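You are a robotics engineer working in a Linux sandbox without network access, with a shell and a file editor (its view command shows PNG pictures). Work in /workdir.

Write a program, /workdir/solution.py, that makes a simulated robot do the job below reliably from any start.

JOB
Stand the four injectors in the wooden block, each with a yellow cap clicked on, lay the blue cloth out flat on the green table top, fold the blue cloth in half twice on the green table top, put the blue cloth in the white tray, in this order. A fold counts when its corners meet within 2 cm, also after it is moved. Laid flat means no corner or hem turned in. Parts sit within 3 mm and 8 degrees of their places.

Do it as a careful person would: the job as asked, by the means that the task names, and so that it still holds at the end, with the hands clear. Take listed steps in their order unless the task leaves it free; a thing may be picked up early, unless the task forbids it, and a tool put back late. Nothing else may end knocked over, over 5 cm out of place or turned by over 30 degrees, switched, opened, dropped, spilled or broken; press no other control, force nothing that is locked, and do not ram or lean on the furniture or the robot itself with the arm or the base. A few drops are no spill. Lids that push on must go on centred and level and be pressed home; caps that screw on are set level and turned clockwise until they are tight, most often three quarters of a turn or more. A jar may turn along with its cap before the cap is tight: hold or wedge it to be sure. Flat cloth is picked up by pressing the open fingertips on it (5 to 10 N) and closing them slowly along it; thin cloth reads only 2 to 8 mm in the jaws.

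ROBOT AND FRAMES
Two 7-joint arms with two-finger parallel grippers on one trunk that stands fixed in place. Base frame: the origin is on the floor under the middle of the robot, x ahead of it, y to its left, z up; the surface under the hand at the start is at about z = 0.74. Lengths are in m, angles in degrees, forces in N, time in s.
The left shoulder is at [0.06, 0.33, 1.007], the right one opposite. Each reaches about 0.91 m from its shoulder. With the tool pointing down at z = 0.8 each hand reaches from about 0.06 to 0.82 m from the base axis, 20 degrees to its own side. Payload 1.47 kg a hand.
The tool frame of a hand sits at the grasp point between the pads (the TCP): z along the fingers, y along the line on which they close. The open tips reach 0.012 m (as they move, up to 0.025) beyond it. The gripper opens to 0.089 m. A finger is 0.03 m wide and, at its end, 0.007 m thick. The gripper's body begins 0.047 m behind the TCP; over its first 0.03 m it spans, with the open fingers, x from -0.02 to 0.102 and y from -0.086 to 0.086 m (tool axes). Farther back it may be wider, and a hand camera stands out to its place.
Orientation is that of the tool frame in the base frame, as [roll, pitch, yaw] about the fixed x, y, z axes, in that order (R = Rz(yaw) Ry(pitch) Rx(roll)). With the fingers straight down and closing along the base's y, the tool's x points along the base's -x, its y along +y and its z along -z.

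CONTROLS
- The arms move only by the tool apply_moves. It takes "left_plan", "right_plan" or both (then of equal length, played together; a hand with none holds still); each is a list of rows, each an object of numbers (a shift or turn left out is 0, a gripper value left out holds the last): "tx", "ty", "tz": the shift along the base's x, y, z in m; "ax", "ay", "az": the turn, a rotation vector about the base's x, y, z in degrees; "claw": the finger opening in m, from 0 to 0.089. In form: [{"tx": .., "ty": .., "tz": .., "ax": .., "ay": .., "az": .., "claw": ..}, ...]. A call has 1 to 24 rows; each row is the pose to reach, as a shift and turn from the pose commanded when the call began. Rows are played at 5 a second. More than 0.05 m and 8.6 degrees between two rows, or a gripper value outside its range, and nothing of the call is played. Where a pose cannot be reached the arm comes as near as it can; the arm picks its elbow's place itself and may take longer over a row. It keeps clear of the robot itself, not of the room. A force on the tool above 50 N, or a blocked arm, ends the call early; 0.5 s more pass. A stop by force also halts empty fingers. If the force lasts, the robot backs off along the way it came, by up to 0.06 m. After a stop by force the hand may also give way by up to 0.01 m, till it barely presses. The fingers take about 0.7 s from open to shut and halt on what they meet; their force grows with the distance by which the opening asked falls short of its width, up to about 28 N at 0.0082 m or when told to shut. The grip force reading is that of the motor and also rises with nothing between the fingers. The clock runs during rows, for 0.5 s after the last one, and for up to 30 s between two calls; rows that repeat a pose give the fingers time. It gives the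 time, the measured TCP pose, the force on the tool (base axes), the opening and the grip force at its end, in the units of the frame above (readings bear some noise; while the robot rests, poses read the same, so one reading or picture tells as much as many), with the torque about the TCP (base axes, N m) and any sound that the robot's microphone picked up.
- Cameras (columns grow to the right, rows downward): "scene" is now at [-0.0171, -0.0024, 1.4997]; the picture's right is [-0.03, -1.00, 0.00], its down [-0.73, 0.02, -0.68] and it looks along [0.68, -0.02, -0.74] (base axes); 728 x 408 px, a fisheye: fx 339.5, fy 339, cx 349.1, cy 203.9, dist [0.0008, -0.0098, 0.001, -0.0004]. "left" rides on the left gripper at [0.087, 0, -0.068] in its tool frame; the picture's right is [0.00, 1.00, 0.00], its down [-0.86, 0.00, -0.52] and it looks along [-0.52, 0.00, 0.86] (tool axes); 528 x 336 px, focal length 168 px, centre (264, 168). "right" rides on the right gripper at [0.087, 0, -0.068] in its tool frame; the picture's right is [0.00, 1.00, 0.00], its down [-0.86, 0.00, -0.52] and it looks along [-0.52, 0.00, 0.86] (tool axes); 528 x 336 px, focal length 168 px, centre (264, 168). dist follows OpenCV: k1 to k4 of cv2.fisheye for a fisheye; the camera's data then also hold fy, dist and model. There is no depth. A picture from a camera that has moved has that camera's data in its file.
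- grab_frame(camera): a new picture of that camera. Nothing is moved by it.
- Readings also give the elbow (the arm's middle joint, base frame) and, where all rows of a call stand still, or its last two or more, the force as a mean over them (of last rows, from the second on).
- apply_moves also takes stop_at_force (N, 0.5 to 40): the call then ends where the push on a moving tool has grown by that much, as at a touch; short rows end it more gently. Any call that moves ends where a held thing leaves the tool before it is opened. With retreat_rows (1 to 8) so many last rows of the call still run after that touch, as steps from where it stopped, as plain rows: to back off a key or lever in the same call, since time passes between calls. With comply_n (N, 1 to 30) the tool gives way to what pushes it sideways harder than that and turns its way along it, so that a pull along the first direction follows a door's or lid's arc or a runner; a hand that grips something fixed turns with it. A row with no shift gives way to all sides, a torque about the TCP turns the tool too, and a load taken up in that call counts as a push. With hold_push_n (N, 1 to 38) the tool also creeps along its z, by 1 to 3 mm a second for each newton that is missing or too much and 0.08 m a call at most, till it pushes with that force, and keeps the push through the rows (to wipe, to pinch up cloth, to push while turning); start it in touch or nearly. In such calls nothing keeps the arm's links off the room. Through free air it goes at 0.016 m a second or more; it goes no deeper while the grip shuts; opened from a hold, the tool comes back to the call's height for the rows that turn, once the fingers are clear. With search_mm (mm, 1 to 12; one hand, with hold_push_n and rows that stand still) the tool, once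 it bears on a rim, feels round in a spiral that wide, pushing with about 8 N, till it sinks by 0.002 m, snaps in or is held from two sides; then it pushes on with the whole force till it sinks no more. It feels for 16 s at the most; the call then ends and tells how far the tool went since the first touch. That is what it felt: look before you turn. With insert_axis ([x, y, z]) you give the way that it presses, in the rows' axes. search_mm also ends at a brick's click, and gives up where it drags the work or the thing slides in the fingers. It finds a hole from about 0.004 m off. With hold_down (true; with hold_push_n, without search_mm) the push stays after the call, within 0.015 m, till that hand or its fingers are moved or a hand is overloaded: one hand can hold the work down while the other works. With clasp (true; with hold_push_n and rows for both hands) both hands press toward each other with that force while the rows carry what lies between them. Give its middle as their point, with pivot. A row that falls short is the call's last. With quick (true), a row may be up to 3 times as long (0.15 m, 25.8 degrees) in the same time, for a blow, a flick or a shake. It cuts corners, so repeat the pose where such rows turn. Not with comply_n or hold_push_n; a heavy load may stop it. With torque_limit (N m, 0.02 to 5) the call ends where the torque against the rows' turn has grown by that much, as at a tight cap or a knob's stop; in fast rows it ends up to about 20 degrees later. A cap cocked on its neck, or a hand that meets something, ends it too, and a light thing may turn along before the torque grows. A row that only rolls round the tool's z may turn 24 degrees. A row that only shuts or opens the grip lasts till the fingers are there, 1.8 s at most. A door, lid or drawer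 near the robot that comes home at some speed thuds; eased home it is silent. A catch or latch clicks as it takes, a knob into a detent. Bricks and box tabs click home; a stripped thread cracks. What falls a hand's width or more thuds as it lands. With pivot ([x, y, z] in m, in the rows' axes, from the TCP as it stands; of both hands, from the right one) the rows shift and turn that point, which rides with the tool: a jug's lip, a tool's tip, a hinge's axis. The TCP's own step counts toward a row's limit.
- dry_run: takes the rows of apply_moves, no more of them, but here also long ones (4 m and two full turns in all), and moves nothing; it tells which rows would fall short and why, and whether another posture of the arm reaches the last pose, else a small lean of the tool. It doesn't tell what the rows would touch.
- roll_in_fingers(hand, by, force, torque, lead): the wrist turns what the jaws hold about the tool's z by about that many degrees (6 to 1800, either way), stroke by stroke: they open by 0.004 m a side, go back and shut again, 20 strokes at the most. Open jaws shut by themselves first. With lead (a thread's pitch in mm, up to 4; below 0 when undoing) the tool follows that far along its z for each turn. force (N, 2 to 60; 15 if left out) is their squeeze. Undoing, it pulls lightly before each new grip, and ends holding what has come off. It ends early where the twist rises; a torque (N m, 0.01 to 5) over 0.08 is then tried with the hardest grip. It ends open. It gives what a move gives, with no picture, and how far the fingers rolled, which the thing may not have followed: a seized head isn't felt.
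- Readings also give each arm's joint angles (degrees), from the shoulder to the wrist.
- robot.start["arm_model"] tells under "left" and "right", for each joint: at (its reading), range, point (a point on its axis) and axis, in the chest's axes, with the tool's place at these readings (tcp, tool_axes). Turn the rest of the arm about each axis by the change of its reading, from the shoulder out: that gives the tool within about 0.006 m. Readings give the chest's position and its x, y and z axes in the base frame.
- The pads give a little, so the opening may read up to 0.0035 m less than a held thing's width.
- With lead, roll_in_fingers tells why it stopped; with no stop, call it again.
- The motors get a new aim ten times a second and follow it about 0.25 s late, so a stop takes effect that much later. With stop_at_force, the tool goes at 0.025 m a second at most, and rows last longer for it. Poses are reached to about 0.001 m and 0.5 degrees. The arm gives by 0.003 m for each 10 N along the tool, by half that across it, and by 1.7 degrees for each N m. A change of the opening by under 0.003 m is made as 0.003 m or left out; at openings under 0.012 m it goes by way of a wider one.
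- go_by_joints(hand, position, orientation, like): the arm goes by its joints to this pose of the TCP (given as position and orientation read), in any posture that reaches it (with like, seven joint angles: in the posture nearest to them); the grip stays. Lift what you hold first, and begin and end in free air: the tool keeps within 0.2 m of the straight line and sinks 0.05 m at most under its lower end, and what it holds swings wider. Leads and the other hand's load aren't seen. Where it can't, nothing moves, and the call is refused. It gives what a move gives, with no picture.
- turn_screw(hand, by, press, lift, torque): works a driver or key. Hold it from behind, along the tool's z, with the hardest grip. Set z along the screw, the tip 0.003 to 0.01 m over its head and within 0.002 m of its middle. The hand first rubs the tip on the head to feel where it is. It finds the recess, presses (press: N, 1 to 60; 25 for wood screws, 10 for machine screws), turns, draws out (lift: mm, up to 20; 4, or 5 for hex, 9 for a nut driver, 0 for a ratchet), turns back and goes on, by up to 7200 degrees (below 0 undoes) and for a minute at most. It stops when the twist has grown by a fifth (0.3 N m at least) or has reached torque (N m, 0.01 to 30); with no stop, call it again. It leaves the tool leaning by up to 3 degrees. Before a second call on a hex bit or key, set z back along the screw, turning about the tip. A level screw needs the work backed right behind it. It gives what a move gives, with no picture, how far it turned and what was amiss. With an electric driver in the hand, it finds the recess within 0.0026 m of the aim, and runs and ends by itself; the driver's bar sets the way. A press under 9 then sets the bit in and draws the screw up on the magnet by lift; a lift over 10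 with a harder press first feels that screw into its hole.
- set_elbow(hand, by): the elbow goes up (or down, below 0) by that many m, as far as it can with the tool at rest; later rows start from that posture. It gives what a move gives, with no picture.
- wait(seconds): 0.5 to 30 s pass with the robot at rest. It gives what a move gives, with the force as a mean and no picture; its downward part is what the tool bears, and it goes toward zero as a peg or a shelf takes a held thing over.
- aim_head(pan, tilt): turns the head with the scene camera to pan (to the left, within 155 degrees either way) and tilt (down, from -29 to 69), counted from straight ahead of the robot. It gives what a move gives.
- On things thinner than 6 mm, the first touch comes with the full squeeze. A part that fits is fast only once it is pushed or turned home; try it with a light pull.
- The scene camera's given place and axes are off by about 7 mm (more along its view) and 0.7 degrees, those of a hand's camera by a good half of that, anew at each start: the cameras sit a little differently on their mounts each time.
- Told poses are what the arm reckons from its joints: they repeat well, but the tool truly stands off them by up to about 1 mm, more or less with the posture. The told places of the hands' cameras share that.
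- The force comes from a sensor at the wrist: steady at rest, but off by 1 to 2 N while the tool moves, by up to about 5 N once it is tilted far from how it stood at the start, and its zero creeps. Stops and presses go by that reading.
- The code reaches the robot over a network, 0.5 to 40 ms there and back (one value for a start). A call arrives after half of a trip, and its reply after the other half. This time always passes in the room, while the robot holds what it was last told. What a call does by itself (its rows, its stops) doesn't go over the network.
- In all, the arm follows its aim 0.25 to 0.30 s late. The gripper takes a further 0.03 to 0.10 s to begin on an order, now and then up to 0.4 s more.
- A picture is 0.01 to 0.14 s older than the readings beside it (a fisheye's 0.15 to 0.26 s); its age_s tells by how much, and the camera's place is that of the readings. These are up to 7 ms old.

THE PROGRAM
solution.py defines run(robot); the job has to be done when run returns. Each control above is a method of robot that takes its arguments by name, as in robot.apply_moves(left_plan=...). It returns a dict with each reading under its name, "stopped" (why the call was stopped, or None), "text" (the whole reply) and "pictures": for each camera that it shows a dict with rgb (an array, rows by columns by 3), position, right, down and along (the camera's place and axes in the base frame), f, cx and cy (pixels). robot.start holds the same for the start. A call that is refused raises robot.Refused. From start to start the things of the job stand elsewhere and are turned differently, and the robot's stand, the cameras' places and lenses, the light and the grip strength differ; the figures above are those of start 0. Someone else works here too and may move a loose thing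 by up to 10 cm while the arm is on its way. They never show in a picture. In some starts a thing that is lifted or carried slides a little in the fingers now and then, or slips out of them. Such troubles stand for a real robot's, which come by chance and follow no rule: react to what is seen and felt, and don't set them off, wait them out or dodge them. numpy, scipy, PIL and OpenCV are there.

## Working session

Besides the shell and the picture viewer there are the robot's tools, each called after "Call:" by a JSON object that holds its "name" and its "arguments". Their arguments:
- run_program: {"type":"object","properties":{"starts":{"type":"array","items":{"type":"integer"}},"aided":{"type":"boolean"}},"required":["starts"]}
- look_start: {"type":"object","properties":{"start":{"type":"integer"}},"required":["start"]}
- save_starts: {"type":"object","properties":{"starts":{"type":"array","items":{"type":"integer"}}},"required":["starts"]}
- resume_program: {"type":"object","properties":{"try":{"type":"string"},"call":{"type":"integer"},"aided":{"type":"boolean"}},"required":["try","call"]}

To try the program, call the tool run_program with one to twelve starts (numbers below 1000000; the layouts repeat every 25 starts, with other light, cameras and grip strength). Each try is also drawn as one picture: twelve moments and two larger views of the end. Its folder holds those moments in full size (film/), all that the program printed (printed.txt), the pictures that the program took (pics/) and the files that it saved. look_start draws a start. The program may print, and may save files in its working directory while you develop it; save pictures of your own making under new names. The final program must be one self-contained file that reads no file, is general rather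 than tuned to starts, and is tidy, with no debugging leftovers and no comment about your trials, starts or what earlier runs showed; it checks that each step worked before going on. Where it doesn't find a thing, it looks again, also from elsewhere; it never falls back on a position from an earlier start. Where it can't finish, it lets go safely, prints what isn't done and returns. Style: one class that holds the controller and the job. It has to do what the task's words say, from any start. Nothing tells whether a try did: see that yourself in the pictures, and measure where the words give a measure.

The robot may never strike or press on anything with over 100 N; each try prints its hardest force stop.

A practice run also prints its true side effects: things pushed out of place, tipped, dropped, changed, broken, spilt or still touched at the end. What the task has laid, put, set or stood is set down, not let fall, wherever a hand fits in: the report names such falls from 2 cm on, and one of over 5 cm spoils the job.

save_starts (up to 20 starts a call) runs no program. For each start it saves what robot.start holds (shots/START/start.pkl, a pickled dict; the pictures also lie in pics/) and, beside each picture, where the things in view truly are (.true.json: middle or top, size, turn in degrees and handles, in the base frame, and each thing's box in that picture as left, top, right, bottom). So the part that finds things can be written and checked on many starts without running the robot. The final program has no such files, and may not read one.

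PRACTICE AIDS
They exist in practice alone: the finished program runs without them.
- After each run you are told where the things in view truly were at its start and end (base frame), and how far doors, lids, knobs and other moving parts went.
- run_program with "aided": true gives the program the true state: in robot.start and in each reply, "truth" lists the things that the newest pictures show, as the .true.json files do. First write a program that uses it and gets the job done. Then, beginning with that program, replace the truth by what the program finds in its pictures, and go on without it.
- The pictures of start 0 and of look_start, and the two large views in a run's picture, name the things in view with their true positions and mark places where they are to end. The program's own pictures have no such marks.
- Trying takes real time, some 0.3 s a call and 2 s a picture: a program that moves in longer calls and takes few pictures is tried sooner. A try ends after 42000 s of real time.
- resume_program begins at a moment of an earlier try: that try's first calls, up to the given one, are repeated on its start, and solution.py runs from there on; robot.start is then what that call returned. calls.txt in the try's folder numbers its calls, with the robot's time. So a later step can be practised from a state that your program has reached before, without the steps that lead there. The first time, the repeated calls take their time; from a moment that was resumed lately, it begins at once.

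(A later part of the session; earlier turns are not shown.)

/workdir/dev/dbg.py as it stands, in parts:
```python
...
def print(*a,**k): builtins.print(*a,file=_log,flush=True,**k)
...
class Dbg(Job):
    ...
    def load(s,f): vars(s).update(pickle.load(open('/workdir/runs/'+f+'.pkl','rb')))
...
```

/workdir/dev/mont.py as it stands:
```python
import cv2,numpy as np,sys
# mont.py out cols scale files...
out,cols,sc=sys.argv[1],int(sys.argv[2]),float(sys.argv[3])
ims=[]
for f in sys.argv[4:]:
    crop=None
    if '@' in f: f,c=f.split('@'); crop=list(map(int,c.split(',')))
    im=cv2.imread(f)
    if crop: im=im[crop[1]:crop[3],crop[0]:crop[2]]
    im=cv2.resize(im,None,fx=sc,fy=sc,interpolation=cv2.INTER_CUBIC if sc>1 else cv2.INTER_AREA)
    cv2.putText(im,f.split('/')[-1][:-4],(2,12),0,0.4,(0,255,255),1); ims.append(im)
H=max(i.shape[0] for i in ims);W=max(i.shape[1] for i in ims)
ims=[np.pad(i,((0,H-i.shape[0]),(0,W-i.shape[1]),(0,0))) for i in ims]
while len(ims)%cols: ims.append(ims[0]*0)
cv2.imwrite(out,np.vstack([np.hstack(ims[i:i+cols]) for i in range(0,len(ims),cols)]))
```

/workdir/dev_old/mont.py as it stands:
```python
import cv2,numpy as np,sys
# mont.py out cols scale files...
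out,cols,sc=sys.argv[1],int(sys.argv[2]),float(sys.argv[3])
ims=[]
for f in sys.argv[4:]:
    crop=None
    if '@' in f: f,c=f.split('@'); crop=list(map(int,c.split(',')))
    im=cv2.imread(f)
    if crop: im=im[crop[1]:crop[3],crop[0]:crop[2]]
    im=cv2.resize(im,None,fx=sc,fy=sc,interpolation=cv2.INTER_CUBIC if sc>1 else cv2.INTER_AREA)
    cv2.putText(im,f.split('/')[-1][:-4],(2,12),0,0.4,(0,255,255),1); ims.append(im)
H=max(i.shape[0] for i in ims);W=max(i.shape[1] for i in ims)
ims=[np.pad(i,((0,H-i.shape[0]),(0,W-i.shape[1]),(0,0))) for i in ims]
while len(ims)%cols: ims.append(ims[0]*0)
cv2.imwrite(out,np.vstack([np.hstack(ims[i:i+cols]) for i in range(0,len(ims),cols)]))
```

```bash
cd /workdir && cat > lg2.sh <<'EOF'
#!/bin/bash
# condensed log with surveys shown as differences
python3 - "$@" <<'PY'
import sys,re,glob
for d in sorted(glob.glob('/workdir/runs/'+sys.argv[1]+'*')):
    print('==',d.split('/')[-1]); prev=[]; lo,hi=(int(x) for x in (sys.argv[2:4] or (0,99999))); n=0
    for l in open(d+'/log.txt'):
        l=re.sub(r'array|np.float64','',l.rstrip()); l=re.sub(r' +',' ',l).replace('[ ','[').replace(' ]',']').replace('injector','inj')
        l=re.sub(r'(\.\d{4})\d+',r'\1',l)
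        if l.startswith(('cal','{')) or 'commanded pose is now' in l or 'since the first touch' in l: continue
        m=re.search(r'#(\d+)',l); n=int(m[1]) if m else n
        if re.match(r'#\d+ S\d',l):
            w=l.split(); cur=[]; out=[]
            for x in w[3:]:
                m=re.match(r'([ic])\((-?\d+),(-?\d+),(-?\d+)\)',x)
                if not m: out.append(x); continue
                p=(m[1],int(m[2]),int(m[3])); cur.append(p)
                if not any(q[0]==p[0] and abs(q[1]-p[1])+abs(q[2]-p[2])<9 for q in prev): out.append(x)
            prev=cur; l=' '.join(w[:3]+out)+' n%d'%len(cur)
        if lo<=n<=hi: print(l[:200])
PY
EOF
chmod +x lg2.sh; ./lg2.sh 028_start64 | head -90
```

```text
== 028_start64
 #11 TEXT right hand out of reach, approached as far as the arm can: row 1
 #18 TEXT right hand out of reach, approached as far as the arm can: row 1
 elbow [6.8 -5.1 21.8 144.3 44.8 20.9 -68.] [6.8 -5.1 21.8 144.3 44.8 20.9 -67.9]
 #21 TEXT right hand out of reach, approached as far as the arm can: row 1
 elbow [6.8 -5.1 21.8 144.3 44.8 20.9 -67.9] [6.8 -5.1 21.8 144.3 44.8 20.9 -67.9]
 #33 TEXT left hand out of reach, approached as far as the arm can: row 1
 elbow [71.6 5.7 -26.9 133.6 -33.7 19.5 59.4] [71.6 5.7 -26.9 133.6 -33.7 19.5 59.3]
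 #36 TEXT left hand out of reach, approached as far as the arm can: row 1
 elbow [71.6 5.7 -26.9 133.6 -33.7 19.5 59.3] [71.6 5.7 -26.9 133.6 -33.7 19.5 59.3]
 #38 TEXT left hand out of reach, approached as far as the arm can: row 1
 #42 TEXT left hand out of reach, approached as far as the arm can: row 1
 elbow [51.3 -16.3 -24.6 127.7 -23.3 40.1 29.9] [51.3 -16.3 -24.6 127.6 -23.3 40.2 30.]
 #45 TEXT left hand out of reach, approached as far as the arm can: row 1
 elbow [51.3 -16.3 -24.6 127.6 -23.3 40.2 30.] [51.3 -16.3 -24.6 127.6 -23.3 40.2 30.]
 #47 TEXT left hand out of reach, approached as far as the arm can: row 1
 elbow [36.9 -11. -28.4 112.4 -18.8 70.2 64.1] [36.9 -11. -28.4 112.5 -18.8 70.2 64.1]
 #50 TEXT left hand out of reach, approached as far as the arm can: row 1
 elbow [36.9 -11. -28.4 112.5 -18.8 70.2 64.1] [36.9 -11. -28.4 112.5 -18.8 70.2 64.1]
 #52 TEXT left hand out of reach, approached as far as the arm can: row 1
 elbow [60.7 -65.6 -77.9 144. -36.3 66.6 -74.8] [16.7 -15.2 -38.8 145.3 21.9 59.3 -123.4]
 #55 TEXT left hand out of reach, approached as far as the arm can: row 1
 elbow [16.9 -15.3 -39. 145.4 21.8 59.3 -123.4] [16.9 -15.3 -38.9 145.4 21.8 59.3 -123.4]
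 #57 TEXT left hand out of reach, approached as far as the arm can: row 1
 elbow [18.9 5.3 -36.3 114.1 18.7 67.4 -115.5] [18.9 5.3 -36.3 114.1 18.7 67.3 -115.5]
 #60 TEXT left hand out of reach, approached as far as the arm can: row 1
 elbow [18.9 5.3 -36.3 114.1 18.7 67.3 -115.5] [18.9 5.3 -36.3 114.1 18.7 67.3 -115.5]
 #62 TEXT left hand out of reach, approached as far as the arm can: row 1
 elbow [25.6 0.6 -28.9 119.4 17.7 62. -101.9] [25.6 0.6 -28.9 119.4 17.7 62. -101.8]
 #65 TEXT left hand out of reach, approached as far as the arm can: row 1
 elbow [25.6 0.6 -28.9 119.4 17.7 62. -101.8] [25.6 0.6 -28.9 119.4 17.7 62. -101.8]
 #76 TEXT left hand out of reach, approached as far as the arm can: row 1
#81 S8 blk(-10,1)-0 ir0 i(61,0,12)121 i(63,56,12)150 i(-80,115,0)-1 c(-128,29,7)^ c(-95,-22,7)^ c(-84,46,7)^ c(109,-23,7)^ n7
 #84 TAKE c(-128,28,7) c0.8 (0,10,0) -> (-30,10,0) (-70,-195,-5) (0,0,29)
 #96 TEXT left hand out of reach, approached as far as the arm can: row 1
 elbow [13.7 19.2 28.4 100.5 3. 52.8 -51.7] [13.7 19.2 28.3 100.5 3. 52.9 -51.6]
 #99 TEXT left hand out of reach, approached as far as the arm can: row 1
 elbow [13.7 19.2 28.3 100.5 3. 52.9 -51.6] [13.7 19.2 28.3 100.5 3. 52.9 -51.6]
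 #101 TEXT left hand out of reach, approached as far as the arm can: row 1
 elbow [3. 6.7 26.7 114.7 12.6 52.4 -67.8] [3. 6.7 26.7 114.7 12.5 52.4 -67.8]
 #104 TEXT left hand out of reach, approached as far as the arm can: row 1
 elbow [3. 6.7 26.7 114.7 12.5 52.4 -67.8] [3. 6.7 26.7 114.7 12.5 52.4 -67.8]
#122 S8 blk(-10,1)-0 ir0 c(-70,-194,-5)^ n7
 #125 TEXT left hand out of reach, approached as far as the arm can: row 1
 elbow [-12.5 -0.7 43.2 153.6 -27.2 32.9 124.5] [-12.5 -0.7 43.2 153.6 -27.2 32.9 124.5]
 #127 TAKE c(-95,-23,7) c0.5 (-15,10,0) -> (-30,10,0) (20,-195,-5) (0,0,29)
 #128 TEXT left hand out of reach, approached as far as the arm can: row 1
 elbow [-12.5 -0.7 43.2 153.6 -27.2 32.9 124.5] [-12.5 -0.7 43.2 153.6 -27.2 32.9 124.5]
 #130 TEXT left hand out of reach, approached as far as the arm can: row 1
 elbow [-9.4 -2.3 23. 144.2 0.9 47.8 -2.1] [-9.4 -2.3 23. 144.3 0.9 47.8 -2.1]
 #136 TEXT left hand out of reach, approached as far as the arm can: row 1
 elbow [-9.2 -1.2 22.8 146.2 0.3 44.8 -1.6] [-9.2 -1.2 22.8 146.3 0.3 44.8 -1.6]
 #138 TEXT left hand out of reach, approached as far as the arm can: row 1
 #143 TEXT left hand out of reach, approached as far as the arm can: row 1
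 elbow [9.6 20. 33.1 100.5 0.9 52.6 -50.1] [9.6 20. 33.1 100.6 0.9 52.6 -50.1]
 #146 TEXT left hand out of reach, approached as far as the arm can: row 1
 elbow [9.6 20. 33.1 100.6 0.9 52.6 -50.1] [9.6 20. 33.1 100.6 0.9 52.6 -50.1]
 #148 TEXT left hand out of reach, approached as far as the arm can: row 1
 elbow [-2.2 7.2 32.1 114.5 11.8 52.5 -67.2] [-2.3 7.2 32.1 114.6 11.7 52.5 -67.2]
 #151 TEXT left hand out of reach, approached as far as the arm can: row 1
 elbow [-2.3 7.2 32.1 114.6 11.8 52.5 -67.2] [-2.3 7.2 32.1 114.6 11.8 52.5 -67.2]
 #153 TEXT left hand out of reach, approached as far as the arm can: row 1
 elbow [-10.8 -2.4 24.3 123.3 18.7 56.8 -86.6] [-10.8 -2.4 24.3 123.3 18.7 56.8 -86.6]
 #156 TEXT left hand out of reach, approached as far as the arm can: row 1
 elbow [-10.8 -2.4 24.3 123.3 18.7 56.8 -86.6] [-10.8 -2.4 24.3 123.3 18.7 56.8 -86.6]
 #167 TEXT left hand out of reach, approached as far as the arm can: row 1
 elbow [-20.4 -26. 20.7 143. 26.7 64.4 -103.7] [-20.4 -25.9 20.6 143. 26.8 64.4 -103.8]
 #170 TEXT left hand out of reach, approached as far as the arm can: row 1
 elbow [-20.4 -25.9 20.6 143. 26.8 64.4 -103.8] [-20.4 -25.9 20.6 143. 26.8 64.4 -103.8]
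#173 S8 blk(-10,1)-0 ir0 c(19,-194,-5)^ n7
 #176 TAKE c(-84,46,7) c0.5 (0,10,0) -> (-45,10,0) (-70,-270,-5) (0,0,29)
 #178 TEXT left hand out of reach, approached as far as the arm can: row 1
 elbow [-27.1 -1.8 28.6 143.8 1.3 47.8 0.4] [-27.1 -1.8 28.6 143.8 1.3 47.8 0.4]
 #184 TEXT left hand out of reach, approached as far as the arm can: row 1
 elbow [-26.6 -0.9 28.2 145.8 0.8 45. 1.] [-26.6 -0.9 28.2 145.8 0.8 44.9 1.]
 #186 TEXT left hand out of reach, approached as far as the arm can: row 1
 #190 TEXT left hand out of reach, approached as far as the arm can: row 1
 elbow [20.6 18.2 20.3 100.5 6.5 52.8 -54.] [20.6 18.1 20.3 100.6 6.5 52.8 -53.9]
 #193 TEXT left hand out of reach, approached as far as the arm can: row 1
 elbow [20.6 18.1 20.3 100.6 6.5 52.8 -53.9] [20.6 18.1 20.3 100.6 6.5 52.8 -53.9]
#214 S8 blk(-10,1)-0 ir0 c(-84,-276,-5)^!tilt90 n7
 #236 TAKE i(90,69,50) c0.2 (0,0,0) -> (0,0,0) (-10,70,52) (19,0,39)
 #238 TEXT left hand out of reach, approached as far as the arm can: row 1
 elbow [22.4 14.8 -25.5 115.6 8.5 51.3 -7.4] [22.4 14.8 -25.5 115.6 8.5 51.3 -7.4]
 #242 TEXT left hand out of reach, approached as far as the arm can: row 1
 elbow [25.1 13.6 -28.4 114.6 8.4 53.6 -7.4] [25.1 13.7 -28.4 114.7 8.4 53.6 -7.4]
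 #244 TEXT left hand out of reach, approached as far as the arm can: row 1
 elbow [26.7 -6.8 -28.3 136. -4.4 50.1 1.2] [26.7 -6.7 -28.3 136. -4.4 50. 1.2]
 sink 1.1476e-05 [-0.2 0.1 -1.3] 0.022
 #248 TEXT left hand out of reach, approached as far as the arm can: row 1Traceback (most recent call last):
  File "<stdin>", line 17, in <module>
BrokenPipeError: [Errno 32] Broken pipe
```

```bash
cd /workdir && sed -i "s/or 'since the first touch' in l: continue/or 'since the first touch' in l or l.endswith('can: row 1') or l.startswith(' elbow'): continue/" lg2.sh; ./lg2.sh 028_start64 176 2000 | head -70
```

```text
== 028_start64
 #176 TAKE c(-84,46,7) c0.5 (0,10,0) -> (-45,10,0) (-70,-270,-5) (0,0,29)
#214 S8 blk(-10,1)-0 ir0 c(-84,-276,-5)^!tilt90 n7
 #236 TAKE i(90,69,50) c0.2 (0,0,0) -> (0,0,0) (-10,70,52) (19,0,39)
 sink 1.1476e-05 [-0.2 0.1 -1.3] 0.022
#274 S8 blk(-10,0)-1 ib0 i(56,60,12)-28!err6 n7
 refit inj [0.0016 -0.0016 0.0103] [0.8291 -0.4663 0.3086] mis 0.10 sure 0.00 True
 slide block [-0.065 0.0007 -0.] 0.0195 [0.4697 0.2758 0.8105]
#340 S8 blk(-75,2)-1 ib0 i(65,55,12)148 n7
 #365 TAKE i(64,55,12) c2.2 (-30,0,0) -> (56,0,0) (80,-285,0) (33,0,39)
#406 S8 blk(-75,2)-1 ib0 i(41,-38,21)-167 n7
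 refit inj [0.0046 0.0008 -0.0083] [-0.9784 -0.2069 0.] mis 0.16 sure 0.00 True
 #417 TAKE i(46,-38,12) c0.4 (12,10,0) -> (56,10,0) (80,-285,0) (19,0,39)
#452 S8 blk(-75,2)-1 ib0 i(77,-285,0)-122 n7
 slide basket [0.0002 0.04 0.] 0.0199 [0.471 0.4058 0.799]
#517 S8 blk(-75,2)-1 ib0 n7
 refit inj [0.0018 0.0007 0.0006] [0.9999 0.0108 0.] mis 0.17 sure 0.00 True
 #542 TAKE i(-82,113,0) c1.9 (-89,-15,-4) -> (-48,15,-4) (-40,-375,0) E (8,-10,87)
 #554 TEXT heard: thud
 #555 TEXT heard: thud, thud, thud
#591 S11 blk(-75,2)-1 ib0 n5
 #604 TAKE c(109,-23,7) c3.2 (0,10,0) -> (-45,10,0) (-40,-270,-2) (0,-14,29)
#656 S11 blk(-75,2)-1 ib0 c(-42,-269,-5)^ n5
 #664 TAKE i(62,-2,12) c4.9 (-57,-40,0) -> (39,-40,0) (-70,-375,0) (33,0,32)
#721 S11 blk(-75,2)-1 ib0 i(-76,-376,0)-141 n5
 #727 TAKE i(-75,-375,0) c2.0 (39,-30,0) -> (-60,60,0) (-75,25,52) (19,0,39)
 sink 0.0241 [0.3 1. -3.4] 0.0252
 sink -0.0009 [0.5 1.4 -1.5] 0.0252
#786 S11 blk(-75,2)-1 ib0ib1 n4
 #792 TAKE i(79,-283,0) c1.9 (58,-30,0) -> (-45,60,0) (-76,-21,52) (19,0,39)
 sink 0.0226 [0.4 1.8 -2.5] 0.0252
 sink -0.0025 [0.6 1.4 -1.5] 0.0252
#854 S11 blk(-75,2)-0 ib0ib1ib2 n3
 #857 TAKE c(-72,-194,-5) c0.4 (-30,10,0) -> (0,10,0) (-74,71,94) (0,0,29)
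 cap touch [0.0004 0.0005 0.0087]
 cap search [-0.0024 -0.0015 0.0002] [2.7 2.1 6.5]
 #873 SHORT left [0.4152 0.3438 0.9098] [0.4118 0.3425 0.9056] [35.8 -13. -36.4 137. -8.1 63.7 5.1]
 #878 TEXT heard: snap
 press [0.0007 0.0002 -0.0007] heard: snap
 #879 SHORT left [0.4073 0.3439 0.9361] [0.4047 0.3434 0.9259] [17.6 -22.9 -18.7 145.3 -8.7 56.7 -85.6]
#916 S11 blk(-74,2)-1 ib0cb0ib1ib2 n2
 #919 TAKE c(18,-194,-5) c0.4 (-30,10,0) -> (0,10,0) (-74,25,94) (0,0,29)
 cap touch [-0.0004 0.0005 0.0096]
 cap search [-0.0022 0.0006 0.001] [0.3 0.5 2.1]
 #938 TEXT heard: snap
 press [0.0003 -0.0004 -0.0007] heard: snap
 #939 SHORT left [0.4088 0.2985 0.9361] [0.4052 0.299 0.9259] [36.7 -24.4 -29.7 144.7 -14.2 57.6 -74.4]
#976 S11 blk(-74,2)-1 ib0cb0ib1cb1ib2 n1
 #979 TAKE c(-42,-269,-5) c0.4 (-45,10,0) -> (-15,10,0) (-75,-21,94) (0,0,29)
 cap touch [-0.0005 0. 0.0088]
 cap search [-0.0025 -0.0015 0.0006] [3. 2. 7.3]
 #992 SHORT left [0.4148 0.2494 0.9104] [0.4118 0.2479 0.9056] [28.5 -8.8 -14.9 135.3 -2.4 63.3 0.1]
 #997 TEXT heard: snap
 press [0.0004 -0.0001 -0.0005] heard: snap
 #998 SHORT left [0.41 0.2506 0.936] [0.4039 0.2518 0.9172] [33.7 -20.3 -20. 144.7 -8.4 54.8 -71.]
Traceback (most recent call last):
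 File "solution.py", line 1515, in run
 j.stand_injs(); print('DONE',j.n,j.state['clock'])
 ~~~~~~~~~~~~~~~~~^^
 File "solution.py", line 1441, in stand_injs
 self.survey()
 ~~~~~~~~~~~^^
 File "solution.py", line 1476, in survey
 Job.survey(s); sc=s.scene; b=sc.boxes['board'].top
 ~~~~~~~~~~^^^
 File "solution.py", line 1027, in survey
 views.append(self.watch("left", board.top + board.turn @ at(eye, 0.24), targets, attitude(-90, -15)))
 ~~~~~~~~~~^^^^^^^^^^^^^^^^^^^^^^^^^^^^^^^^^^^^^^^^^^^^^^^^^^^^^^^^^^^^^^^^^^^^^^^^^^^^^
 File "solution.py", line 946, in watch
 return self.view(hand)
```

```bash
cd /workdir && sed -n '540,558p' runs/028_start64/calls.txt | tr '\n' ';'; echo; grep -n -A12 '#542 TAKE' runs/028_start64/log.txt | cut -c1-220; ls runs/028_start64/ runs/028_start64/film | tr '\n' ' '; cat runs/028_start64/printed.txt | head
```

```text
540 794.2 s set_elbow;541 795.3 s wait;542 795.3 s grab_frame;543 798.1 s set_elbow;544 803.5 s apply_moves;545 807.9 s apply_moves;546 809.6 s set_elbow;547 810.7 s wait;548 810.7 s grab_frame;549 813.5 s apply_moves;550 815.0 s apply_moves;551 817.0 s apply_moves;552 822.2 s apply_moves;553 823.4 s set_elbow;554 826.4 s apply_moves;555 827.8 s apply_moves;556 829.4 s apply_moves;557 831.6 s apply_moves;558 832.6 s wait;
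219:  #542 TAKE i(-82,113,0) c1.9 (-89,-15,-4) -> (-48,15,-4) (-40,-375,0) E (8,-10,87)
220-  #543 TEXT left hand out of reach, approached as far as the arm can: row 1
221-  elbow [ 32.  -15.7 -35.9 151.8 -13.9  42.  157.6] [ 32.  -15.7 -35.9 151.8 -13.9  42.  157.6]
222-  #546 TEXT left hand out of reach, approached as far as the arm can: row 1
223-  elbow [ 73.7 -63.  -89.4 140.4 -55.3  66.4 -65. ] [  76.   -10.4  -93.2  144.9    4.1   42.8 -109.6]
224-  #553 TEXT left hand out of reach, approached as far as the arm can: row 1
225-  elbow [ 45.9 -23.6 -59.3 140.2  -7.1  59.5 -95.8] [  21.   -14.5  -36.   140.2    6.    59.4 -106.8]
226-  #554 STOP apply_moves stopped in row 11 (left hand): the held thing left the tool; the commanded pose is now the measured one
227-  #554 TEXT heard: thud
228-  #555 TEXT heard: thud, thud, thud
229-  #573 TEXT left hand out of reach, approached as far as the arm can: row 1
230-  elbow [  -1.5  -12.4  -20.8  144.8   26.9   61.  -127.8] [  -1.5  -12.4  -20.8  144.8   26.8   61.  -127.7]
231-  #576 TEXT left hand out of reach, approached as far as the arm can: row 1
runs/028_start64/: calls.txt film film.png log.txt pics printed.txt solution.py st122.pkl st173.pkl st214.pkl st274.pkl st340.pkl st406.pkl st452.pkl st517.pkl st591.pkl st656.pkl st721.pkl st786.pkl st81.pkl st854.pkl st916.pkl st976.pkl survey591.pkl survey656.pkl survey721.pkl  runs/028_start64/film: 00_0s.png 01_48s.png 02_99s.png 03_141s.png 04_228s.png 05_361s.png 06_554s.png 07_723s.png 08_893s.png 09_1045s.png 10_1284s.png 11_1568s.png 
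```

```bash
cd /workdir && ./lg2.sh 028_start62 | head -75
```

```text
== 028_start62
#72 S6 blk(-11,0)-1 ir0 i(52,-61,31)157 i(52,72,12)109 i(31,22,12)89 c(-120,-132,-5)v c(-83,-57,7)^ c(-99,111,-4)-24 c(-58,84,7)^ n7
 #78 TAKE c(-119,-133,-5) c0.8 (-15,20,0) -> (-30,20,0) (-40,-225,-5) (0,10,29)
 hover [-0.0035 0.0026 0.] mis 0.92 False
#108 S6 blk(-11,0)-1 ir0 c(-109,-189,-5)v n7
 #113 TAKE c(-83,-57,7) c0.8 (-15,10,0) -> (-30,10,0) (20,-195,-5) (0,0,29)
#147 S6 blk(-11,0)-1 ir0 c(21,-196,-5)^ n7
 refit cap [0.0006 -0.0035 0.] [-0.0444 0.999 0.] mis 0.19 sure 0.00 True
 refit cap [0.0011 -0.0021 0.0015] [-0.6246 0.781 0.] mis 0.42 sure 0.00 False
#188 S6 blk(-11,0)-1 ir0 n7
 refit cap [0.0004 -0.0028 0.] [-0.0315 0.9995 0.] mis 0.20 sure 0.00 True
 refit cap [-0.0003 -0.0023 0.0015] [0.3766 0.9264 0.] mis 0.44 sure 0.00 False
 #205 TAKE c(-57,84,7) c0.7 (0,10,0) -> (-30,10,0) (-40,-240,-5) (0,10,29)
#236 S6 blk(-11,0)-1 ir0 c(-40,-241,-5)^ n7
 refit cap [0.0007 -0.0032 0.] [-0.0335 0.9994 0.] mis 0.18 sure 0.00 True
 refit inj [0.0005 0. -0.0036] [-0.7845 0.297 0.5443] mis 0.08 sure 0.00 True
 #257 TAKE i(52,-61,29) c1.5 (-13,4,-13) -> (62,-30,0) (140,-270,0) (12,0,39)
#286 S6 blk(-16,0)-4 ir0 i(146,-278,0)-119 n7
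 refit cap [0.0006 -0.0028 0.] [-0.0359 0.9994 0.] mis 0.21 sure 0.00 True
 #318 TAKE i(90,70,50) c0.2 (15,0,0) -> (15,0,0) (-11,69,52) (19,0,39)
 sink 0.0002 [-0.3 -0.8 -1.4] 0.0221
#350 S6 blk(-16,-1)-4 ib0 n7
 refit cap [0.0007 -0.0027 0.] [0.9982 0.0601 0.] mis 0.29 sure 0.00 True
 refit cap [-0. 0.0001 0.] [-1. -0.0083 -0.] mis 0.16 sure 0.03 True
 slide basket [-0.0007 0.04 0.] 0.0037 [0.4407 0.4511 0.799]
#413 S6 blk(-16,-1)-4 ib0 n7
 refit cap [0.0007 -0.0018 0.0015] [-0.0013 1. 0.] mis 0.38 sure 0.00 False
#442 S6 blk(-16,-1)-4 ib0 n7
 refit cap [0.0008 -0.0019 0.0015] [0.0085 1. 0.] mis 0.29 sure 0.00 True
 refit cap [0.0001 0.0004 0.] [-0.0291 -0.9996 -0.] mis 0.22 sure 0.02 True
 #455 TAKE c(-92,108,-4) c2.1 (-91,-10,0) -> (-138,-10,0) (-70,-315,-3) (0,10,29)
#486 S6 blk(-16,-1)-4 ib0 c(-70,-316,-5)^!tilt90 n7
 #506 TAKE i(53,69,12) c3.5 (-66,-10,-15) -> (-136,-10,0) (20,-390,0) (33,0,32)
 no hold 0.0204 None
#536 S6 blk(-17,-2)-3 ib0 n7
 #554 TAKE i(53,67,12) c4.4 (113,0,15) -> (47,0,0) (35,-360,0) (38,0,32)
#588 S6 blk(-18,-2)-3 ib0 i(41,-355,9)-131!err10!tilt92 n7
 #599 TAKE i(32,20,12) c1.4 (2,15,-4) -> (-41,0,-4) (125,-420,0) E (8,-5,87)
#637 S6 blk(-18,-2)-3 ib0 i(133,-424,0)50 i(37,-360,0)49 n7
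 slide basket [0.0014 -0.0396 -0.] 0.02 [0.4193 0.4904 0.799]
#664 S6 blk(-18,-2)-3 ib0 n7
 #672 TAKE i(133,-423,0) c2.4 (-130,-30,0) -> (-60,60,0) (-17,21,52) (19,0,39)
#705 S6 blk(-18,-2)-3 ib0 i(162,-459,16)36!err15!tilt91 n7
 #713 TAKE i(152,-277,0) c2.4 (61,-30,0) -> (-60,60,0) (-17,21,52) (19,0,39)
 sink 0.0255 [0.7 -1.6 0.] 0.0221
 sink -0.0005 [0.6 -1.1 1.7] 0.0221
#752 S6 blk(-20,-1)-3 ib0ib1 n6
 refit inj [0.0067 -0.0039 -0.0156] [0.6456 0.7637 0.] mis 0.13 sure 0.00 True
#781 S6 blk(-20,-1)-3 ib0ib1 n6
 refit inj [0.0069 -0.0036 -0.0144] [0.6455 0.7637 0.] mis 0.14 sure 0.00 True
 refit inj [0.0006 0.0013 -0.0028] [0.6522 0.758 0.] mis 0.20 sure 0.00 True
 #793 TAKE i(36,-359,0) c2.0 (-131,-30,0) -> (-60,60,0) (-21,-24,52) (19,0,39)
 #800 TEXT heard: thud
 #801 TEXT heard: thud, thud
#841 S11 blk(-20,-1)-3 ib0ib1 i(2,-250,0)90 c(-40,-273,-5)^ n5
 refit inj [0.0053 -0.0032 -0.0123] [0.6455 0.7637 0.] mis 0.14 sure 0.00 True
 #853 TAKE i(3,-247,0) c2.4 (-90,-30,0) -> (-60,60,0) (-21,-24,52) (19,0,39)
 sink 0.0262 [0.8 -1. -0.3] 0.0224
 sink 0.0013 [0.3 -1.1 1.9] 0.0224
#907 S11 blk(-21,-1)-4 ib0ib1ib2 i(167,-447,23)-160!err28!tilt90 n4
 refit inj [0.0075 -0.0092 -0.0229] [-0.622 -0.783 0.] mis 0.20 sure 0.00 True
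#954 S11 blk(-21,-1)-4 ib0ib1ib2 n4
 refit inj [0.0075 -0.008 -0.0213] [-0.6252 -0.7805 0.] mis 0.21 sure 0.00 True
 #960 TAKE i(167,-449,22) c0.7 (21,-29,0) -> (-45,20,0) (-26,-70,52) (19,0,39)
 hover [0.0098 -0.004 0.] mis 0.18 True
Traceback (most recent call last):
 File "solution.py", line 1515, in run
 j.stand_injs(); print('DONE',j.n,j.state['clock'])
 ~~~~~~~~~~~~~~~~~^^
 File "solution.py", line 1441, in stand_injs
 self.survey()
 ~~~~~~~~~~~^^
 File "solution.py", line 1476, in survey
 Job.survey(s); sc=s.scene; b=sc.boxes['board'].top
 ~~~~~~~~~~^^^
```

```bash
cd /workdir && sed -i "s/or 'commanded pose is now' in l or/or 'it sank and' in l or/; s/    if l.startswith(('cal'/    l=l.replace('; the commanded pose is now the measured one','').replace('apply_moves stopped in ','')\n        if l.startswith(('cal'/" lg2.sh; grep -l 'left the tool' runs/*/log.txt; grep -h 'left the tool' runs/028*/log.txt | cut -c1-100; sed -n '672,682p;793,803p' runs/028_start62/calls.txt | tr '\n' ';'; ./lg2.sh 028_start53 | head -80
```

```text
runs/005_start1/log.txt
runs/005_start5/log.txt
runs/007_start2/log.txt
runs/008_start5/log.txt
runs/028_start53/log.txt
runs/028_start54/log.txt
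runs/028_start62/log.txt
runs/028_start64/log.txt
  #883 STOP apply_moves stopped in row 14 (left hand): the held thing left the tool; the commanded p
  #362 STOP apply_moves stopped in row 6 (left hand): the held thing left the tool; the commanded po
  no hold 0.0 stopped in row 7 (left hand): the held thing left the tool; the commanded pose is now 
  #800 STOP apply_moves stopped in row 11 (left hand): the held thing left the tool; the commanded p
  #185 STOP apply_moves stopped in row 12 (left hand): the held thing left the tool; the commanded p
  #373 STOP apply_moves stopped in row 6 (left hand): the held thing left the tool; the commanded po
  #554 STOP apply_moves stopped in row 11 (left hand): the held thing left the tool; the commanded p
672 1062.3 s grab_frame;673 1064.2 s set_elbow;674 1066.9 s apply_moves;675 1068.3 s set_elbow;676 1069.3 s wait;677 1069.3 s grab_frame;678 1072.2 s apply_moves;679 1073.1 s apply_moves;680 1074.9 s apply_moves;681 1076.0 s apply_moves;682 1077.6 s apply_moves;793 1224.2 s grab_frame;794 1226.7 s apply_moves;795 1227.7 s wait;796 1227.7 s grab_frame;797 1230.6 s apply_moves;798 1231.7 s apply_moves;799 1233.9 s apply_moves;800 1236.5 s apply_moves;801 1237.8 s apply_moves;802 1239.3 s apply_moves;803 1241.4 s apply_moves;== 028_start53
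#65 S6 blk(-8,1)-0 ir2 i(96,107,31)^ i(48,-135,0)-25 i(-76,27,12)-94 c(-124,-73,7)^ c(-150,-27,-4)-176 c(-119,32,7)^ c(-145,111,-4)138 n7
 #71 TAKE c(-123,-74,7) c0.8 (-30,20,0) -> (-45,20,0) (-70,-210,-5) (0,10,29)
 hover [-0.0041 0.0041 0.] mis 0.92 False
#94 S6 blk(-8,0)-0 ir2 c(-68,-76,7)^ n7
 refit cap [0.0009 -0.0003 0.] [0.9999 -0.011 0.] mis 0.27 sure 0.00 True
 refit cap [-0.0002 -0.0012 0.] [-0.9998 0.0213 -0.] mis 0.12 sure 0.23 True
 #107 TAKE c(-149,-29,-4) c1.7 (0,10,0) -> (19,10,0) (-70,-210,-3) (0,10,29)
#141 S6 blk(-8,0)-0 ir2 c(-70,-208,-5)^!tilt90 n7
 #146 TAKE c(-68,-78,7) c0.6 (0,10,0) -> (-30,10,0) (20,-210,-5) (0,0,29)
#191 S6 blk(-9,0)-0 ir2 c(19,-209,-5)^ n7
 #196 TAKE c(-120,31,7) c1.1 (0,10,0) -> (-45,10,0) (-70,-285,-5) (0,0,29)
#240 S6 blk(-8,0)-0 ir2 c(-70,-283,-5)^ n7
 refit cap [-0.0002 0.0003 0.] [0.7306 -0.6828 -0.] mis 0.16 sure 0.01 True
 #267 TAKE i(48,-137,0) c0.4 (-25,10,0) -> (52,10,0) (80,-300,0) (19,0,39)
 hover [-0.0088 0.004 0.] mis 0.24 False
#312 S6 blk(-8,0)-0 ir2 i(82,-300,0)51 n7
 refit cap [-0.0002 -0. 0.] [0.7365 -0.6765 -0.] mis 0.15 sure 0.01 True
 #340 TAKE i(-77,25,12) c1.0 (-95,0,0) -> (37,0,0) (-40,-390,0) (19,0,39)
#387 S6 blk(-8,0)-0 ir2 i(-36,-393,0)37 n7
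 refit cap [0. -0. 0.] [0.7401 -0.6725 -0.] mis 0.15 sure 0.01 True
 refit inj [-0.0022 -0.0017 -0.0015] [0.0488 -0.1876 0.981] mis 0.19 sure 0.00 True
 #414 TAKE i(94,105,33) c0.8 (90,-1,3) -> (0,10,0) (-8,69,52) (26,0,39)
 hover [0.0007 -0.012 0.] mis 0.41 False
#451 S6 blk(-8,0)-0 ir2 n7
 refit cap [-0.0001 0.0003 0.] [0.739 -0.6737 -0.] mis 0.16 sure 0.03 True
 refit inj [-0.002 -0.003 -0.0013] [0.0508 -0.1446 0.9882] mis 0.19 sure 0.00 True
 #478 TAKE i(94,104,32) c1.0 (-85,-1,-2) -> (-105,-10,0) (-8,69,52) (26,0,39)
 sink 0.0259 [-0.4 0.3 -1.2] 0.0251
 sink -1.5642e-06 [-0.2 0.6 -0.9] 0.0248
#526 S6 blk(-7,3)-1 ib0ir2 n6
 #535 TEXT left hand out of reach, approached as far as the arm can: row 6 (row 6: the arm would meet the robot's body; short by 0.016 m and 7.0 degrees)
 #535 SHORT left [0.2057 0.4823 0.7811] [0.2678 0.4085 0.8404] [-158.2 58.7 129.3 171.3 -47.2 64.4 -25.]
 refit cap [-0.0005 0.0006 0.] [0.7373 -0.6756 -0.] mis 0.17 sure 0.03 True
 #543 TAKE i(90,-23,50) c0.3 (-15,0,0) -> (-45,0,0) (-7,26,52) (19,0,39)
 sink -8.8523e-05 [-0.5 0.3 -1.5] 0.0245
#586 S6 blk(-7,2)-1 ib0ib1 n6
 #595 TEXT left hand out of reach, approached as far as the arm can: row 6 (row 6: the arm would meet the robot's body; short by 0.016 m and 7.0 degrees)
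 #595 SHORT left [0.2059 0.4829 0.7811] [0.2673 0.4088 0.84] [-160.2 57.6 130.7 171.7 -45.8 63. -26.]
 refit cap [-0.0006 0.0006 0.] [0.7339 -0.6793 -0.] mis 0.17 sure 0.01 True
 slide basket [-0.0004 0.04 0.] 0.0112 [0.4214 0.4108 0.7986]
#643 S6 blk(-7,2)-1 ib0ib1 n6
 refit cap [0.0003 -0.0004 0.] [0.7329 -0.6803 -0.] mis 0.21 sure 0.01 True
 #660 TAKE c(-145,108,-4) c1.4 (-43,10,0) -> (44,10,0) (65,-405,-3) (0,0,29)
#704 S6 blk(-7,2)-0 ib0ib1 c(67,-406,-4)132 n6
 slide basket [0.0004 -0.0401 -0.] 0.02 [0.4211 0.4466 0.799]
#744 S6 blk(-7,0)-1 ib0ib1 n6
 #754 TAKE i(81,-299,0) c1.9 (-127,-30,0) -> (-60,60,0) (-8,-23,52) (19,0,39)
 sink 0.0046 [-0.9 0.1 0.6] 0.0251
#799 S6 blk(-7,1)-1 ib0ib1ib2 n5
 #809 TAKE i(-35,-392,0) c1.9 (-142,-30,0) -> (-30,60,0) (-8,-68,52) (19,0,39)
 sink 0.0296 [-1.3 -0.1 -0.8] 0.022
 sink 0.0041 [-0.7 -0.2 1.2] 0.022
#858 S6 blk(-7,1)-0 ib0ib1ib2ib3 n4
 refit cap [-0.0006 -0.0004 0.] [-0.9488 -0.3159 -0.] mis 0.15 sure 0.09 True
 #873 TAKE c(-71,-210,-4) c2.3 (18,-50,0) -> (-41,20,0) (-70,-210,0) (0,-10,29)
 #883 STOP row 14 (left hand): the held thing left the tool
#916 S6 blk(-7,1)-1 ib0ib1ib2ib3 c(-112,-208,-5)v n4
 refit cap [0.002 -0.0006 0.0015] [0.4556 0.8902 0.] mis 0.40 sure 0.00 True
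 refit cap [-0.0002 -0.0002 0.] [-0.3662 -0.9305 -0.] mis 0.20 sure 0.17 True
 #932 TAKE c(-110,-209,-4) c2.4 (-111,40,0) -> (-131,-30,0) (-70,-210,0) (0,5,29)
#976 S6 blk(-7,1)-0 ib0ib1ib2ib3 c(-63,-205,-5)^!tilt90 n4
 refit cap [0.0008 -0.0006 0.0015] [0.6266 0.7794 0.] mis 0.24 sure 0.00 True
 #993 TAKE c(-62,-206,-4) c2.3 (-130,-30,0) -> (-41,40,0) (-70,-210,0) (0,0,29)
Traceback (most recent call last):
 File "solution.py", line 1515, in run
 j.stand_injs(); print('DONE',j.n,j.state['clock'])
 ~~~~~~~~~~~~~~~~~^^
 File "solution.py", line 1444, in stand_injs
 idle = 0 if self.next_step() else idle + 1
 ~~~~~~~~~~~~~~^^
 File "solution.py", line 1432, in next_step
 return any(map(self.put_on, ready["cap"]))
 File "solution.py", line 1355, in put_on
 return self.move_out(cap)
 ~~~~~~~~~~~~~^^^^^
 File "solution.py", line 1293, in move_out
 if self.take(plan):
 ~~~~~~~~~^^^^^^
 File "solution.py", line 1500, in take
```

```bash
cd /workdir && ./lg2.sh 028_start54 | grep -v 'refit' | head -60; ./lg2.sh 028_start60 | head -50
```

```text
== 028_start54
#75 S6 blk(-7,0)-0 ir2ir3 i(54,85,12)73 i(45,13,12)-62 c(-93,-135,-5)v c(-121,-130,-5)v c(-93,70,7)^ c(98,108,-4)0 n6
 #78 TAKE c(-93,-135,-5) c0.4 (-15,10,0) -> (-15,10,0) (-70,-195,-5) (0,0,29)
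#106 S6 blk(-7,1)-0 ir2ir3 c(-70,-193,-5)v n6
 #109 TAKE c(-121,-130,-5) c0.5 (-15,10,0) -> (-30,10,0) (-70,-270,-5) (0,0,29)
#143 S6 blk(-7,1)0 ir2ir3 c(-70,-269,-5)v n6
 #147 TAKE c(-95,69,7) c0.4 (15,10,0) -> (-15,10,0) (20,-195,-5) (0,0,29)
#181 S6 blk(-7,1)-0 ir2ir3 c(21,-196,-5)^ n6
 #208 TAKE i(90,-23,50) c0.1 (45,0,0) -> (15,0,0) (-7,70,52) (19,0,39)
 sink -0.0004 [0.2 0.1 -2.] 0.0245
#236 S6 blk(-6,1)-1 ib0ir3 n6
 #264 TAKE i(90,-69,50) c0.1 (0,0,0) -> (45,0,0) (-6,24,52) (19,0,39)
 sink -0.0006 [0. 0. -2.2] 0.022
#291 S6 blk(-7,1)-0 ib0ib1 n6
 slide basket [-0.0001 0.04 0.] 0.0040 [0.5901 0.5072 0.799]
#348 S6 blk(-6,1)-0 ib0ib1 n6
 #361 TAKE c(98,108,-4) c3.1 (89,0,15) -> (71,0,0) (80,-255,-3) (0,-12,23)
 #362 STOP row 6 (left hand): the held thing left the tool
#381 S6 blk(-6,0)4 ib0ib1 c(-75,-236,-5)v c(17,-239,-5)^ c(-74,-312,-5)v c(85,114,-4)-177 n6
 slide block [-0.0648 -0.0048 -0.] 0.0084 [0.5768 0.4177 0.8105]
#433 S6 blk(-71,-3)5 ib0ib1 n6
 #460 TAKE c(-72,-313,-5) c2.2 (-30,10,0) -> (63,-60,0) (-70,-315,1) (0,-5,29)
#491 S6 blk(-71,-4)5 ib0ib1 c(-67,-327,-5)^!err14!tilt180 n6
 #516 TAKE c(-73,-239,-5) c2.3 (-15,10,0) -> (71,-60,0) (-70,-240,1) (0,-5,29)
#547 S6 blk(-71,-3)5 ib0ib1 c(-73,-247,-4)77 c(-116,-406,-4)51 n6
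 #586 TAKE c(-73,-248,-4) c2.0 (-108,-50,0) -> (-19,20,0) (-70,-240,0) (0,-10,29)
#615 S6 blk(-70,-4)5 ib0ib1 c(-65,-241,-5)^ n6
 #649 TAKE c(-116,-408,-4) c1.9 (-126,-60,0) -> (-36,10,0) (-85,-405,-2) (0,-10,29)
#679 S6 blk(-71,-4)5 ib0ib1 c(-84,-404,-5)^ n6
 #706 TAKE c(-64,-243,-5) c0.4 (-15,10,0) -> (15,10,0) (-76,65,94) (0,0,29)
 cap touch [0.0003 -0.0001 0.0008]
 #721 TEXT heard: snap
 press [0.0003 0. -0.0003] heard: snap
 #722 SHORT left [0.5098 0.4829 0.9365] [0.5061 0.4825 0.9241] [-20. 3. 1.1 120.8 -0.2 56.2 -104.]
#740 S6 blk(-71,-3)4 ib0cb0ib1 n5
 #766 TAKE c(-84,-406,-5) c0.3 (-30,0,0) -> (15,0,0) (-72,20,94) (0,0,29)
 cap touch [0.0004 -0. 0.0083]
 cap search [0.0005 -0.0003 -0.0001] [-0.4 0.2 0.8]
 #784 TEXT heard: snap
 press [0.0003 0.0003 -0.0001] heard: snap
 #785 SHORT left [0.5148 0.4379 0.9366] [0.5118 0.4374 0.9238] [-15.7 1.7 2.3 122.4 0.1 55.9 -99.1]
#803 S6 blk(-70,-3)5 ib0cb0ib1cb1 n4
#845 S6 blk(-71,-3)5 ib0cb0ib1cb1 n4
#890 S6 blk(-70,-3)4 ib0cb0ib1cb1 n4
Traceback (most recent call last):
 File "solution.py", line 1515, in run
 j.stand_injs(); print('DONE',j.n,j.state['clock'])
 ~~~~~~~~~~~~~~~~~^^
 File "solution.py", line 1447, in stand_injs
 raise Trouble("not all four injs stand in the block with their caps clicked on")
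<run_path>.Trouble: not all four injs stand in the block with their caps clicked on

== 028_start60
#68 S6 blk(-4,-1)2 ib2ib3ir2ir3 c(-119,22,8)-10!err4!tilt0 c(-92,66,7)^!err4 c(-99,106,-5)^!err4!tilt90 c(31,93,7)^!err4 n4
 refit cap [-0.0006 0.006 -0.0015] [0. 0. 1.] mis 0.07 sure 0.21 True
 #72 TAKE c(-120,28,7) c1.2 (0,10,0) -> (-30,10,0) (-40,-240,-5) (0,0,29)
#125 S11 blk(-8,2)2 ir0ir1ir2ir3 c(-46,-241,-5)^ n4
 refit cap [0.0041 -0.0001 0.0015] [-0.0397 0.9992 0.] mis 0.11 sure 0.00 True
 refit cap [-0. 0.0008 0.] [0.0685 -0.9977 -0.] mis 0.24 sure 0.03 True
 refit cap [-0.0044 -0.0048 0.012] [0. 0. 1.] mis 0.03 sure 0.25 True
#182 S11 blk(-8,-1)2 ir0ir1ir2ir3 n4
 refit cap [0.0039 -0.001 0.0015] [-0.0447 0.999 0.] mis 0.11 sure 0.00 True
 refit cap [0.0001 -0.0004 0.012] [0.0489 -0.9988 -0.] mis 0.16 sure 0.05 True
 refit cap [-0.0005 0.0008 -0.0015] [0. 0. 1.] mis 0.33 sure 0.17 False
#222 S6 blk(0,0)2 ib1ib2ib3ir2ir3 c(-37,-241,-5)^ c(-88,67,7)^ c(-94,107,-4)-71 n3
 refit cap [0.0047 0.0054 0.] [0. 0. 1.] mis 0.05 sure 0.11 True
 #226 TAKE c(-84,72,7) c0.8 (15,10,0) -> (-30,10,0) (20,-195,-5) (0,0,29)
#276 S11 blk(-8,-2)2 ir0ir2ir3 i(51,8,12)-111!err5 c(-45,-245,-5)^ c(-102,104,-4)1 c(32,94,-5)^!err12 n4
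 refit cap [0.0041 -0.0015 0.] [-0.0284 0.9996 0.] mis 0.09 sure 0.00 True
 refit cap [0.0001 -0.0002 0.012] [0.0455 -0.999 -0.] mis 0.16 sure 0.08 True
 refit cap [-0.0029 -0.0066 0.012] [0. 0. 1.] mis 0.03 sure 0.19 True
 refit inj [-0.0021 -0.0031 0.] [-0.3167 -0.9485 0.] mis 0.18 sure 0.00 True
 #300 TAKE i(89,70,50) c0.2 (15,0,0) -> (15,0,0) (-10,66,52) (19,0,39)
 no hold 0.0 None
#346 S11 blk(-9,-1)3 ir0ir2ir3 n4
 refit cap [0.0047 -0.0012 0.] [-0.0222 0.9998 0.] mis 0.08 sure 0.00 True
 refit cap [-0.002 -0.0073 0.012] [0. 0. 1.] mis 0.05 sure 0.19 True
 refit inj [-0.0044 -0.0058 0.] [-0.3284 -0.9445 0.] mis 0.19 sure 0.00 True
 #370 TAKE i(88,72,50) c0.3 (-45,0,0) -> (15,0,0) (-12,68,52) (19,0,39)
 no hold 0.0 None
#397 S6 blk(-5,-2)2 ib2ib3ir1ir2ir3 c(11,-196,-4)-129!tilt0 n3
 refit cap [0.0022 -0.0012 0.] [-0.0394 0.9992 0.] mis 0.12 sure 0.00 True
 #411 TAKE i(90,25,50) c0.3 (45,0,0) -> (15,0,0) (-7,67,52) (19,0,39)
 no hold 0.0 None
#439 S6 blk(0,-1)2 ib1ib2ib3ir2ir3 n3
 refit cap [0.0022 -0.0018 0.] [-0.0387 0.9993 0.] mis 0.10 sure 0.00 True
 #451 TAKE i(91,-20,50) c0.3 (-45,0,0) -> (60,0,0) (-3,68,52) (19,0,39)
 sink 0.0434 [-0.5 -0.1 -1.6] 0.0221
#492 S8 blk(-5,2)2 ir0ir2ir3 i(-85,-114,0)-7 c(30,94,7)^ n5
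 refit cap [0.005 0. 0.0015] [-0.0216 0.9998 0.] mis 0.13 sure 0.00 True
 refit cap [-0. 0.0008 0.] [0.0426 -0.9991 -0.] mis 0.23 sure 0.02 True
 refit cap [0.001 -0.003 0.] [0. 0. 1.] mis 0.05 sure 0.15 True
 #509 TAKE c(31,91,7) c1.3 (0,0,0) -> (-30,0,0) (110,-270,-5) (0,-10,29)
#549 S8 blk(-7,0)1 ir0ir2ir3 i(51,9,12)-111!err4 c(109,-268,-5)^!err5 n5
 refit cap [0.0044 -0.0006 0.0015] [-0.0372 0.9993 0.] mis 0.12 sure 0.00 True
 refit inj [-0.0022 -0.0029 0.] [-0.3341 -0.9426 0.] mis 0.19 sure 0.00 True
 #568 TAKE i(89,70,50) c0.3 (75,0,0) -> (15,0,0) (-8,69,52) (19,0,39)
 no hold 0.0 None
#603 S8 blk(-8,1)2 ir0ir2ir3 n5
 refit cap [0.0051 -0.0007 0.] [-0.0418 0.9991 0.] mis 0.10 sure 0.00 True
 refit cap [0. 0.0011 0.] [0.0519 -0.9987 -0.] mis 0.23 sure 0.02 True
 #625 TAKE i(89,71,50) c0.4 (-105,0,0) -> (15,0,0) (-11,70,52) (19,0,39)
```

```bash
cd /workdir && grep '^cal' runs/028*/log.txt | cut -c6-140; grep -n -B9 -A6 '#361 TAKE' runs/028_start54/log.txt | cut -c1-200;  sed -n '345,366p' runs/028_start54/calls.txt | tr '\n' ';'; grep -c . runs/028_start54/calls.txt; ls runs/028_start54/pics/*.png | sed 's/.*\///' | awk -F_ '$1>340 && $1<420' | tr '\n' ' '
```

```text
028_start52/log.txt:cal right [ 0.0006 -0.0001  0.0078 -0.002   0.0013 -0.0016] 0.0001072591502850953
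028_start52/log.txt:cal left [ 0.0007  0.0012  0.0023  0.0009 -0.003   0.0059] 0.00012079246402577765
028_start53/log.txt:cal right [ 0.0002 -0.0032  0.0028 -0.0051  0.0028 -0.0047] 8.238383311209678e-05
028_start53/log.txt:cal left [ 0.0024 -0.0048 -0.002   0.0037  0.0041  0.0018] 0.00020264898752761495
028_start54/log.txt:cal right [ 0.0015 -0.0008  0.0075  0.0005 -0.0001  0.0008] 8.640677678750652e-05
028_start54/log.txt:cal left [ 0.0036 -0.0028  0.0061  0.0096  0.0014  0.0074] 0.00010727004928201556
028_start60/log.txt:cal right [-0.002   0.0022  0.0135 -0.0049  0.0061 -0.0046] 9.0886184195893e-05
028_start60/log.txt:cal left [-0.0026  0.0021  0.0057  0.0016  0.0192 -0.0382] 0.0004588049847834563
028_start62/log.txt:cal right [-0.0012 -0.0009  0.0047 -0.0006 -0.0052 -0.0002] 0.0001668384117761608
028_start62/log.txt:cal left [ 0.0003  0.0044  0.0001  0.0034 -0.0003 -0.006 ] 0.00010626844818436773
028_start64/log.txt:cal right [-0.0026 -0.0002  0.0043 -0.0011  0.0036 -0.0005] 9.293884361299964e-05
028_start64/log.txt:cal left [ 0.0021 -0.0052  0.0017 -0.0039  0.0005  0.0007] 0.00010591852675306823
90-  slide basket [-0.0001  0.04    0.    ] 0.004005579861909676 [0.5901 0.5072 0.799 ]
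91-  #346 TEXT left hand out of reach, approached as far as the arm can: row 1
92-  elbow [  7.3  25.9  21.4  89.2   5.2  60.1 -66.3] [  7.2  25.9  21.4  89.2   5.2  60.1 -66.3]
93-#348 S6 blk(-6,1)-0 ib0ib1 i(54,83,12)73 i(44,13,12)-62 c(-70,-193,-5)v c(21,-196,-5)^ c(-69,-269,-5)v c(98,107,-5)^!tilt90
94-  #349 TEXT left hand out of reach, approached as far as the arm can: row 1
95-  elbow [  7.2  25.9  21.4  89.2   5.2  60.1 -66.3] [  7.2  25.9  21.4  89.2   5.2  60.1 -66.3]
96-  refit cap [-0.001   0.0011  0.0015] [-0.0023  1.      0.    ] mis 0.12 sure 0.00 True
97-  #355 TEXT left hand out of reach, approached as far as the arm can: row 1
98-  #359 TEXT left hand out of reach, approached as far as the arm can: row 1
99:  #361 TAKE c(98,108,-4) c3.1 (89,0,15) -> (71,0,0) (80,-255,-3)  (0,-12,23)
100-  #362 STOP apply_moves stopped in row 6 (left hand): the held thing left the tool; the commanded pose is now the measured one
101-#381 S6 blk(-6,0)4 ib0ib1 i(48,81,12)85 i(44,16,12)-55 c(-75,-236,-5)v c(17,-239,-5)^ c(-74,-312,-5)v c(85,114,-4)-177
102-  #384 TEXT left hand out of reach, approached as far as the arm can: row 1
103-  refit cap [0.0007 0.0004 0.    ] [-0.0702  0.9975  0.    ] mis 0.07 sure 0.00 True
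104-  #392 TEXT left hand out of reach, approached as far as the arm can: row 1
105-  slide block [-0.0648 -0.0048 -0.    ] 0.00848737212663457 [0.5768 0.4177 0.8105]
345 530.0 s apply_moves;346 530.8 s set_elbow;347 531.8 s wait;348 531.9 s grab_frame;349 534.7 s set_elbow;350 539.3 s apply_moves;351 540.3 s wait;352 540.3 s grab_frame;353 546.0 s apply_moves;354 547.8 s apply_moves;355 548.8 s set_elbow;356 549.8 s wait;357 549.8 s grab_frame;358 552.0 s apply_moves;359 553.0 s set_elbow;360 554.0 s wait;361 554.0 s grab_frame;362 563.9 s apply_moves;363 569.4 s apply_moves;364 571.3 s apply_moves;365 572.4 s wait;366 572.4 s grab_frame;918
341_left.png 345_left.png 350_left.png 355_left.png 359_left.png 365_left.png 377_left.png 380_left.png 383_left.png 386_left.png 389_left.png 393_left.png 398_left.png 403_left.png 407_left.png 413_left.png 416_left.png 419_left.png 
```

```bash
cd /workdir && python3 dev/mont.py pics/m.png 3 0.8 $(for n in 359 365 377 380 383 386; do echo runs/028_start54/pics/${n}_left.png; done); python3 - <<'EOF'
import json,glob
for n in (359,365,377,380,383,386,389):
    p=json.load(open('/workdir/runs/028_start54/pics/%d_left.json'%n)); print(n,[round(x,3) for x in p['position']],[round(x,2) for x in p['along']])
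EOF
```

```text
359 [0.657, 0.328, 0.904] [0.18, 0.49, -0.86]
365 [0.591, 0.448, 0.903] [0.33, -0.4, -0.86]
377 [0.489, 0.425, 0.992] [-0.01, 0.02, -1.0]
380 [0.624, 0.446, 1.041] [-0.01, 0.28, -0.96]
383 [0.624, 0.335, 1.041] [0.0, 0.28, -0.96]
386 [0.6, 0.206, 1.041] [0.0, 0.28, -0.96]
389 [0.601, 0.076, 1.042] [-0.0, 0.27, -0.96]
```

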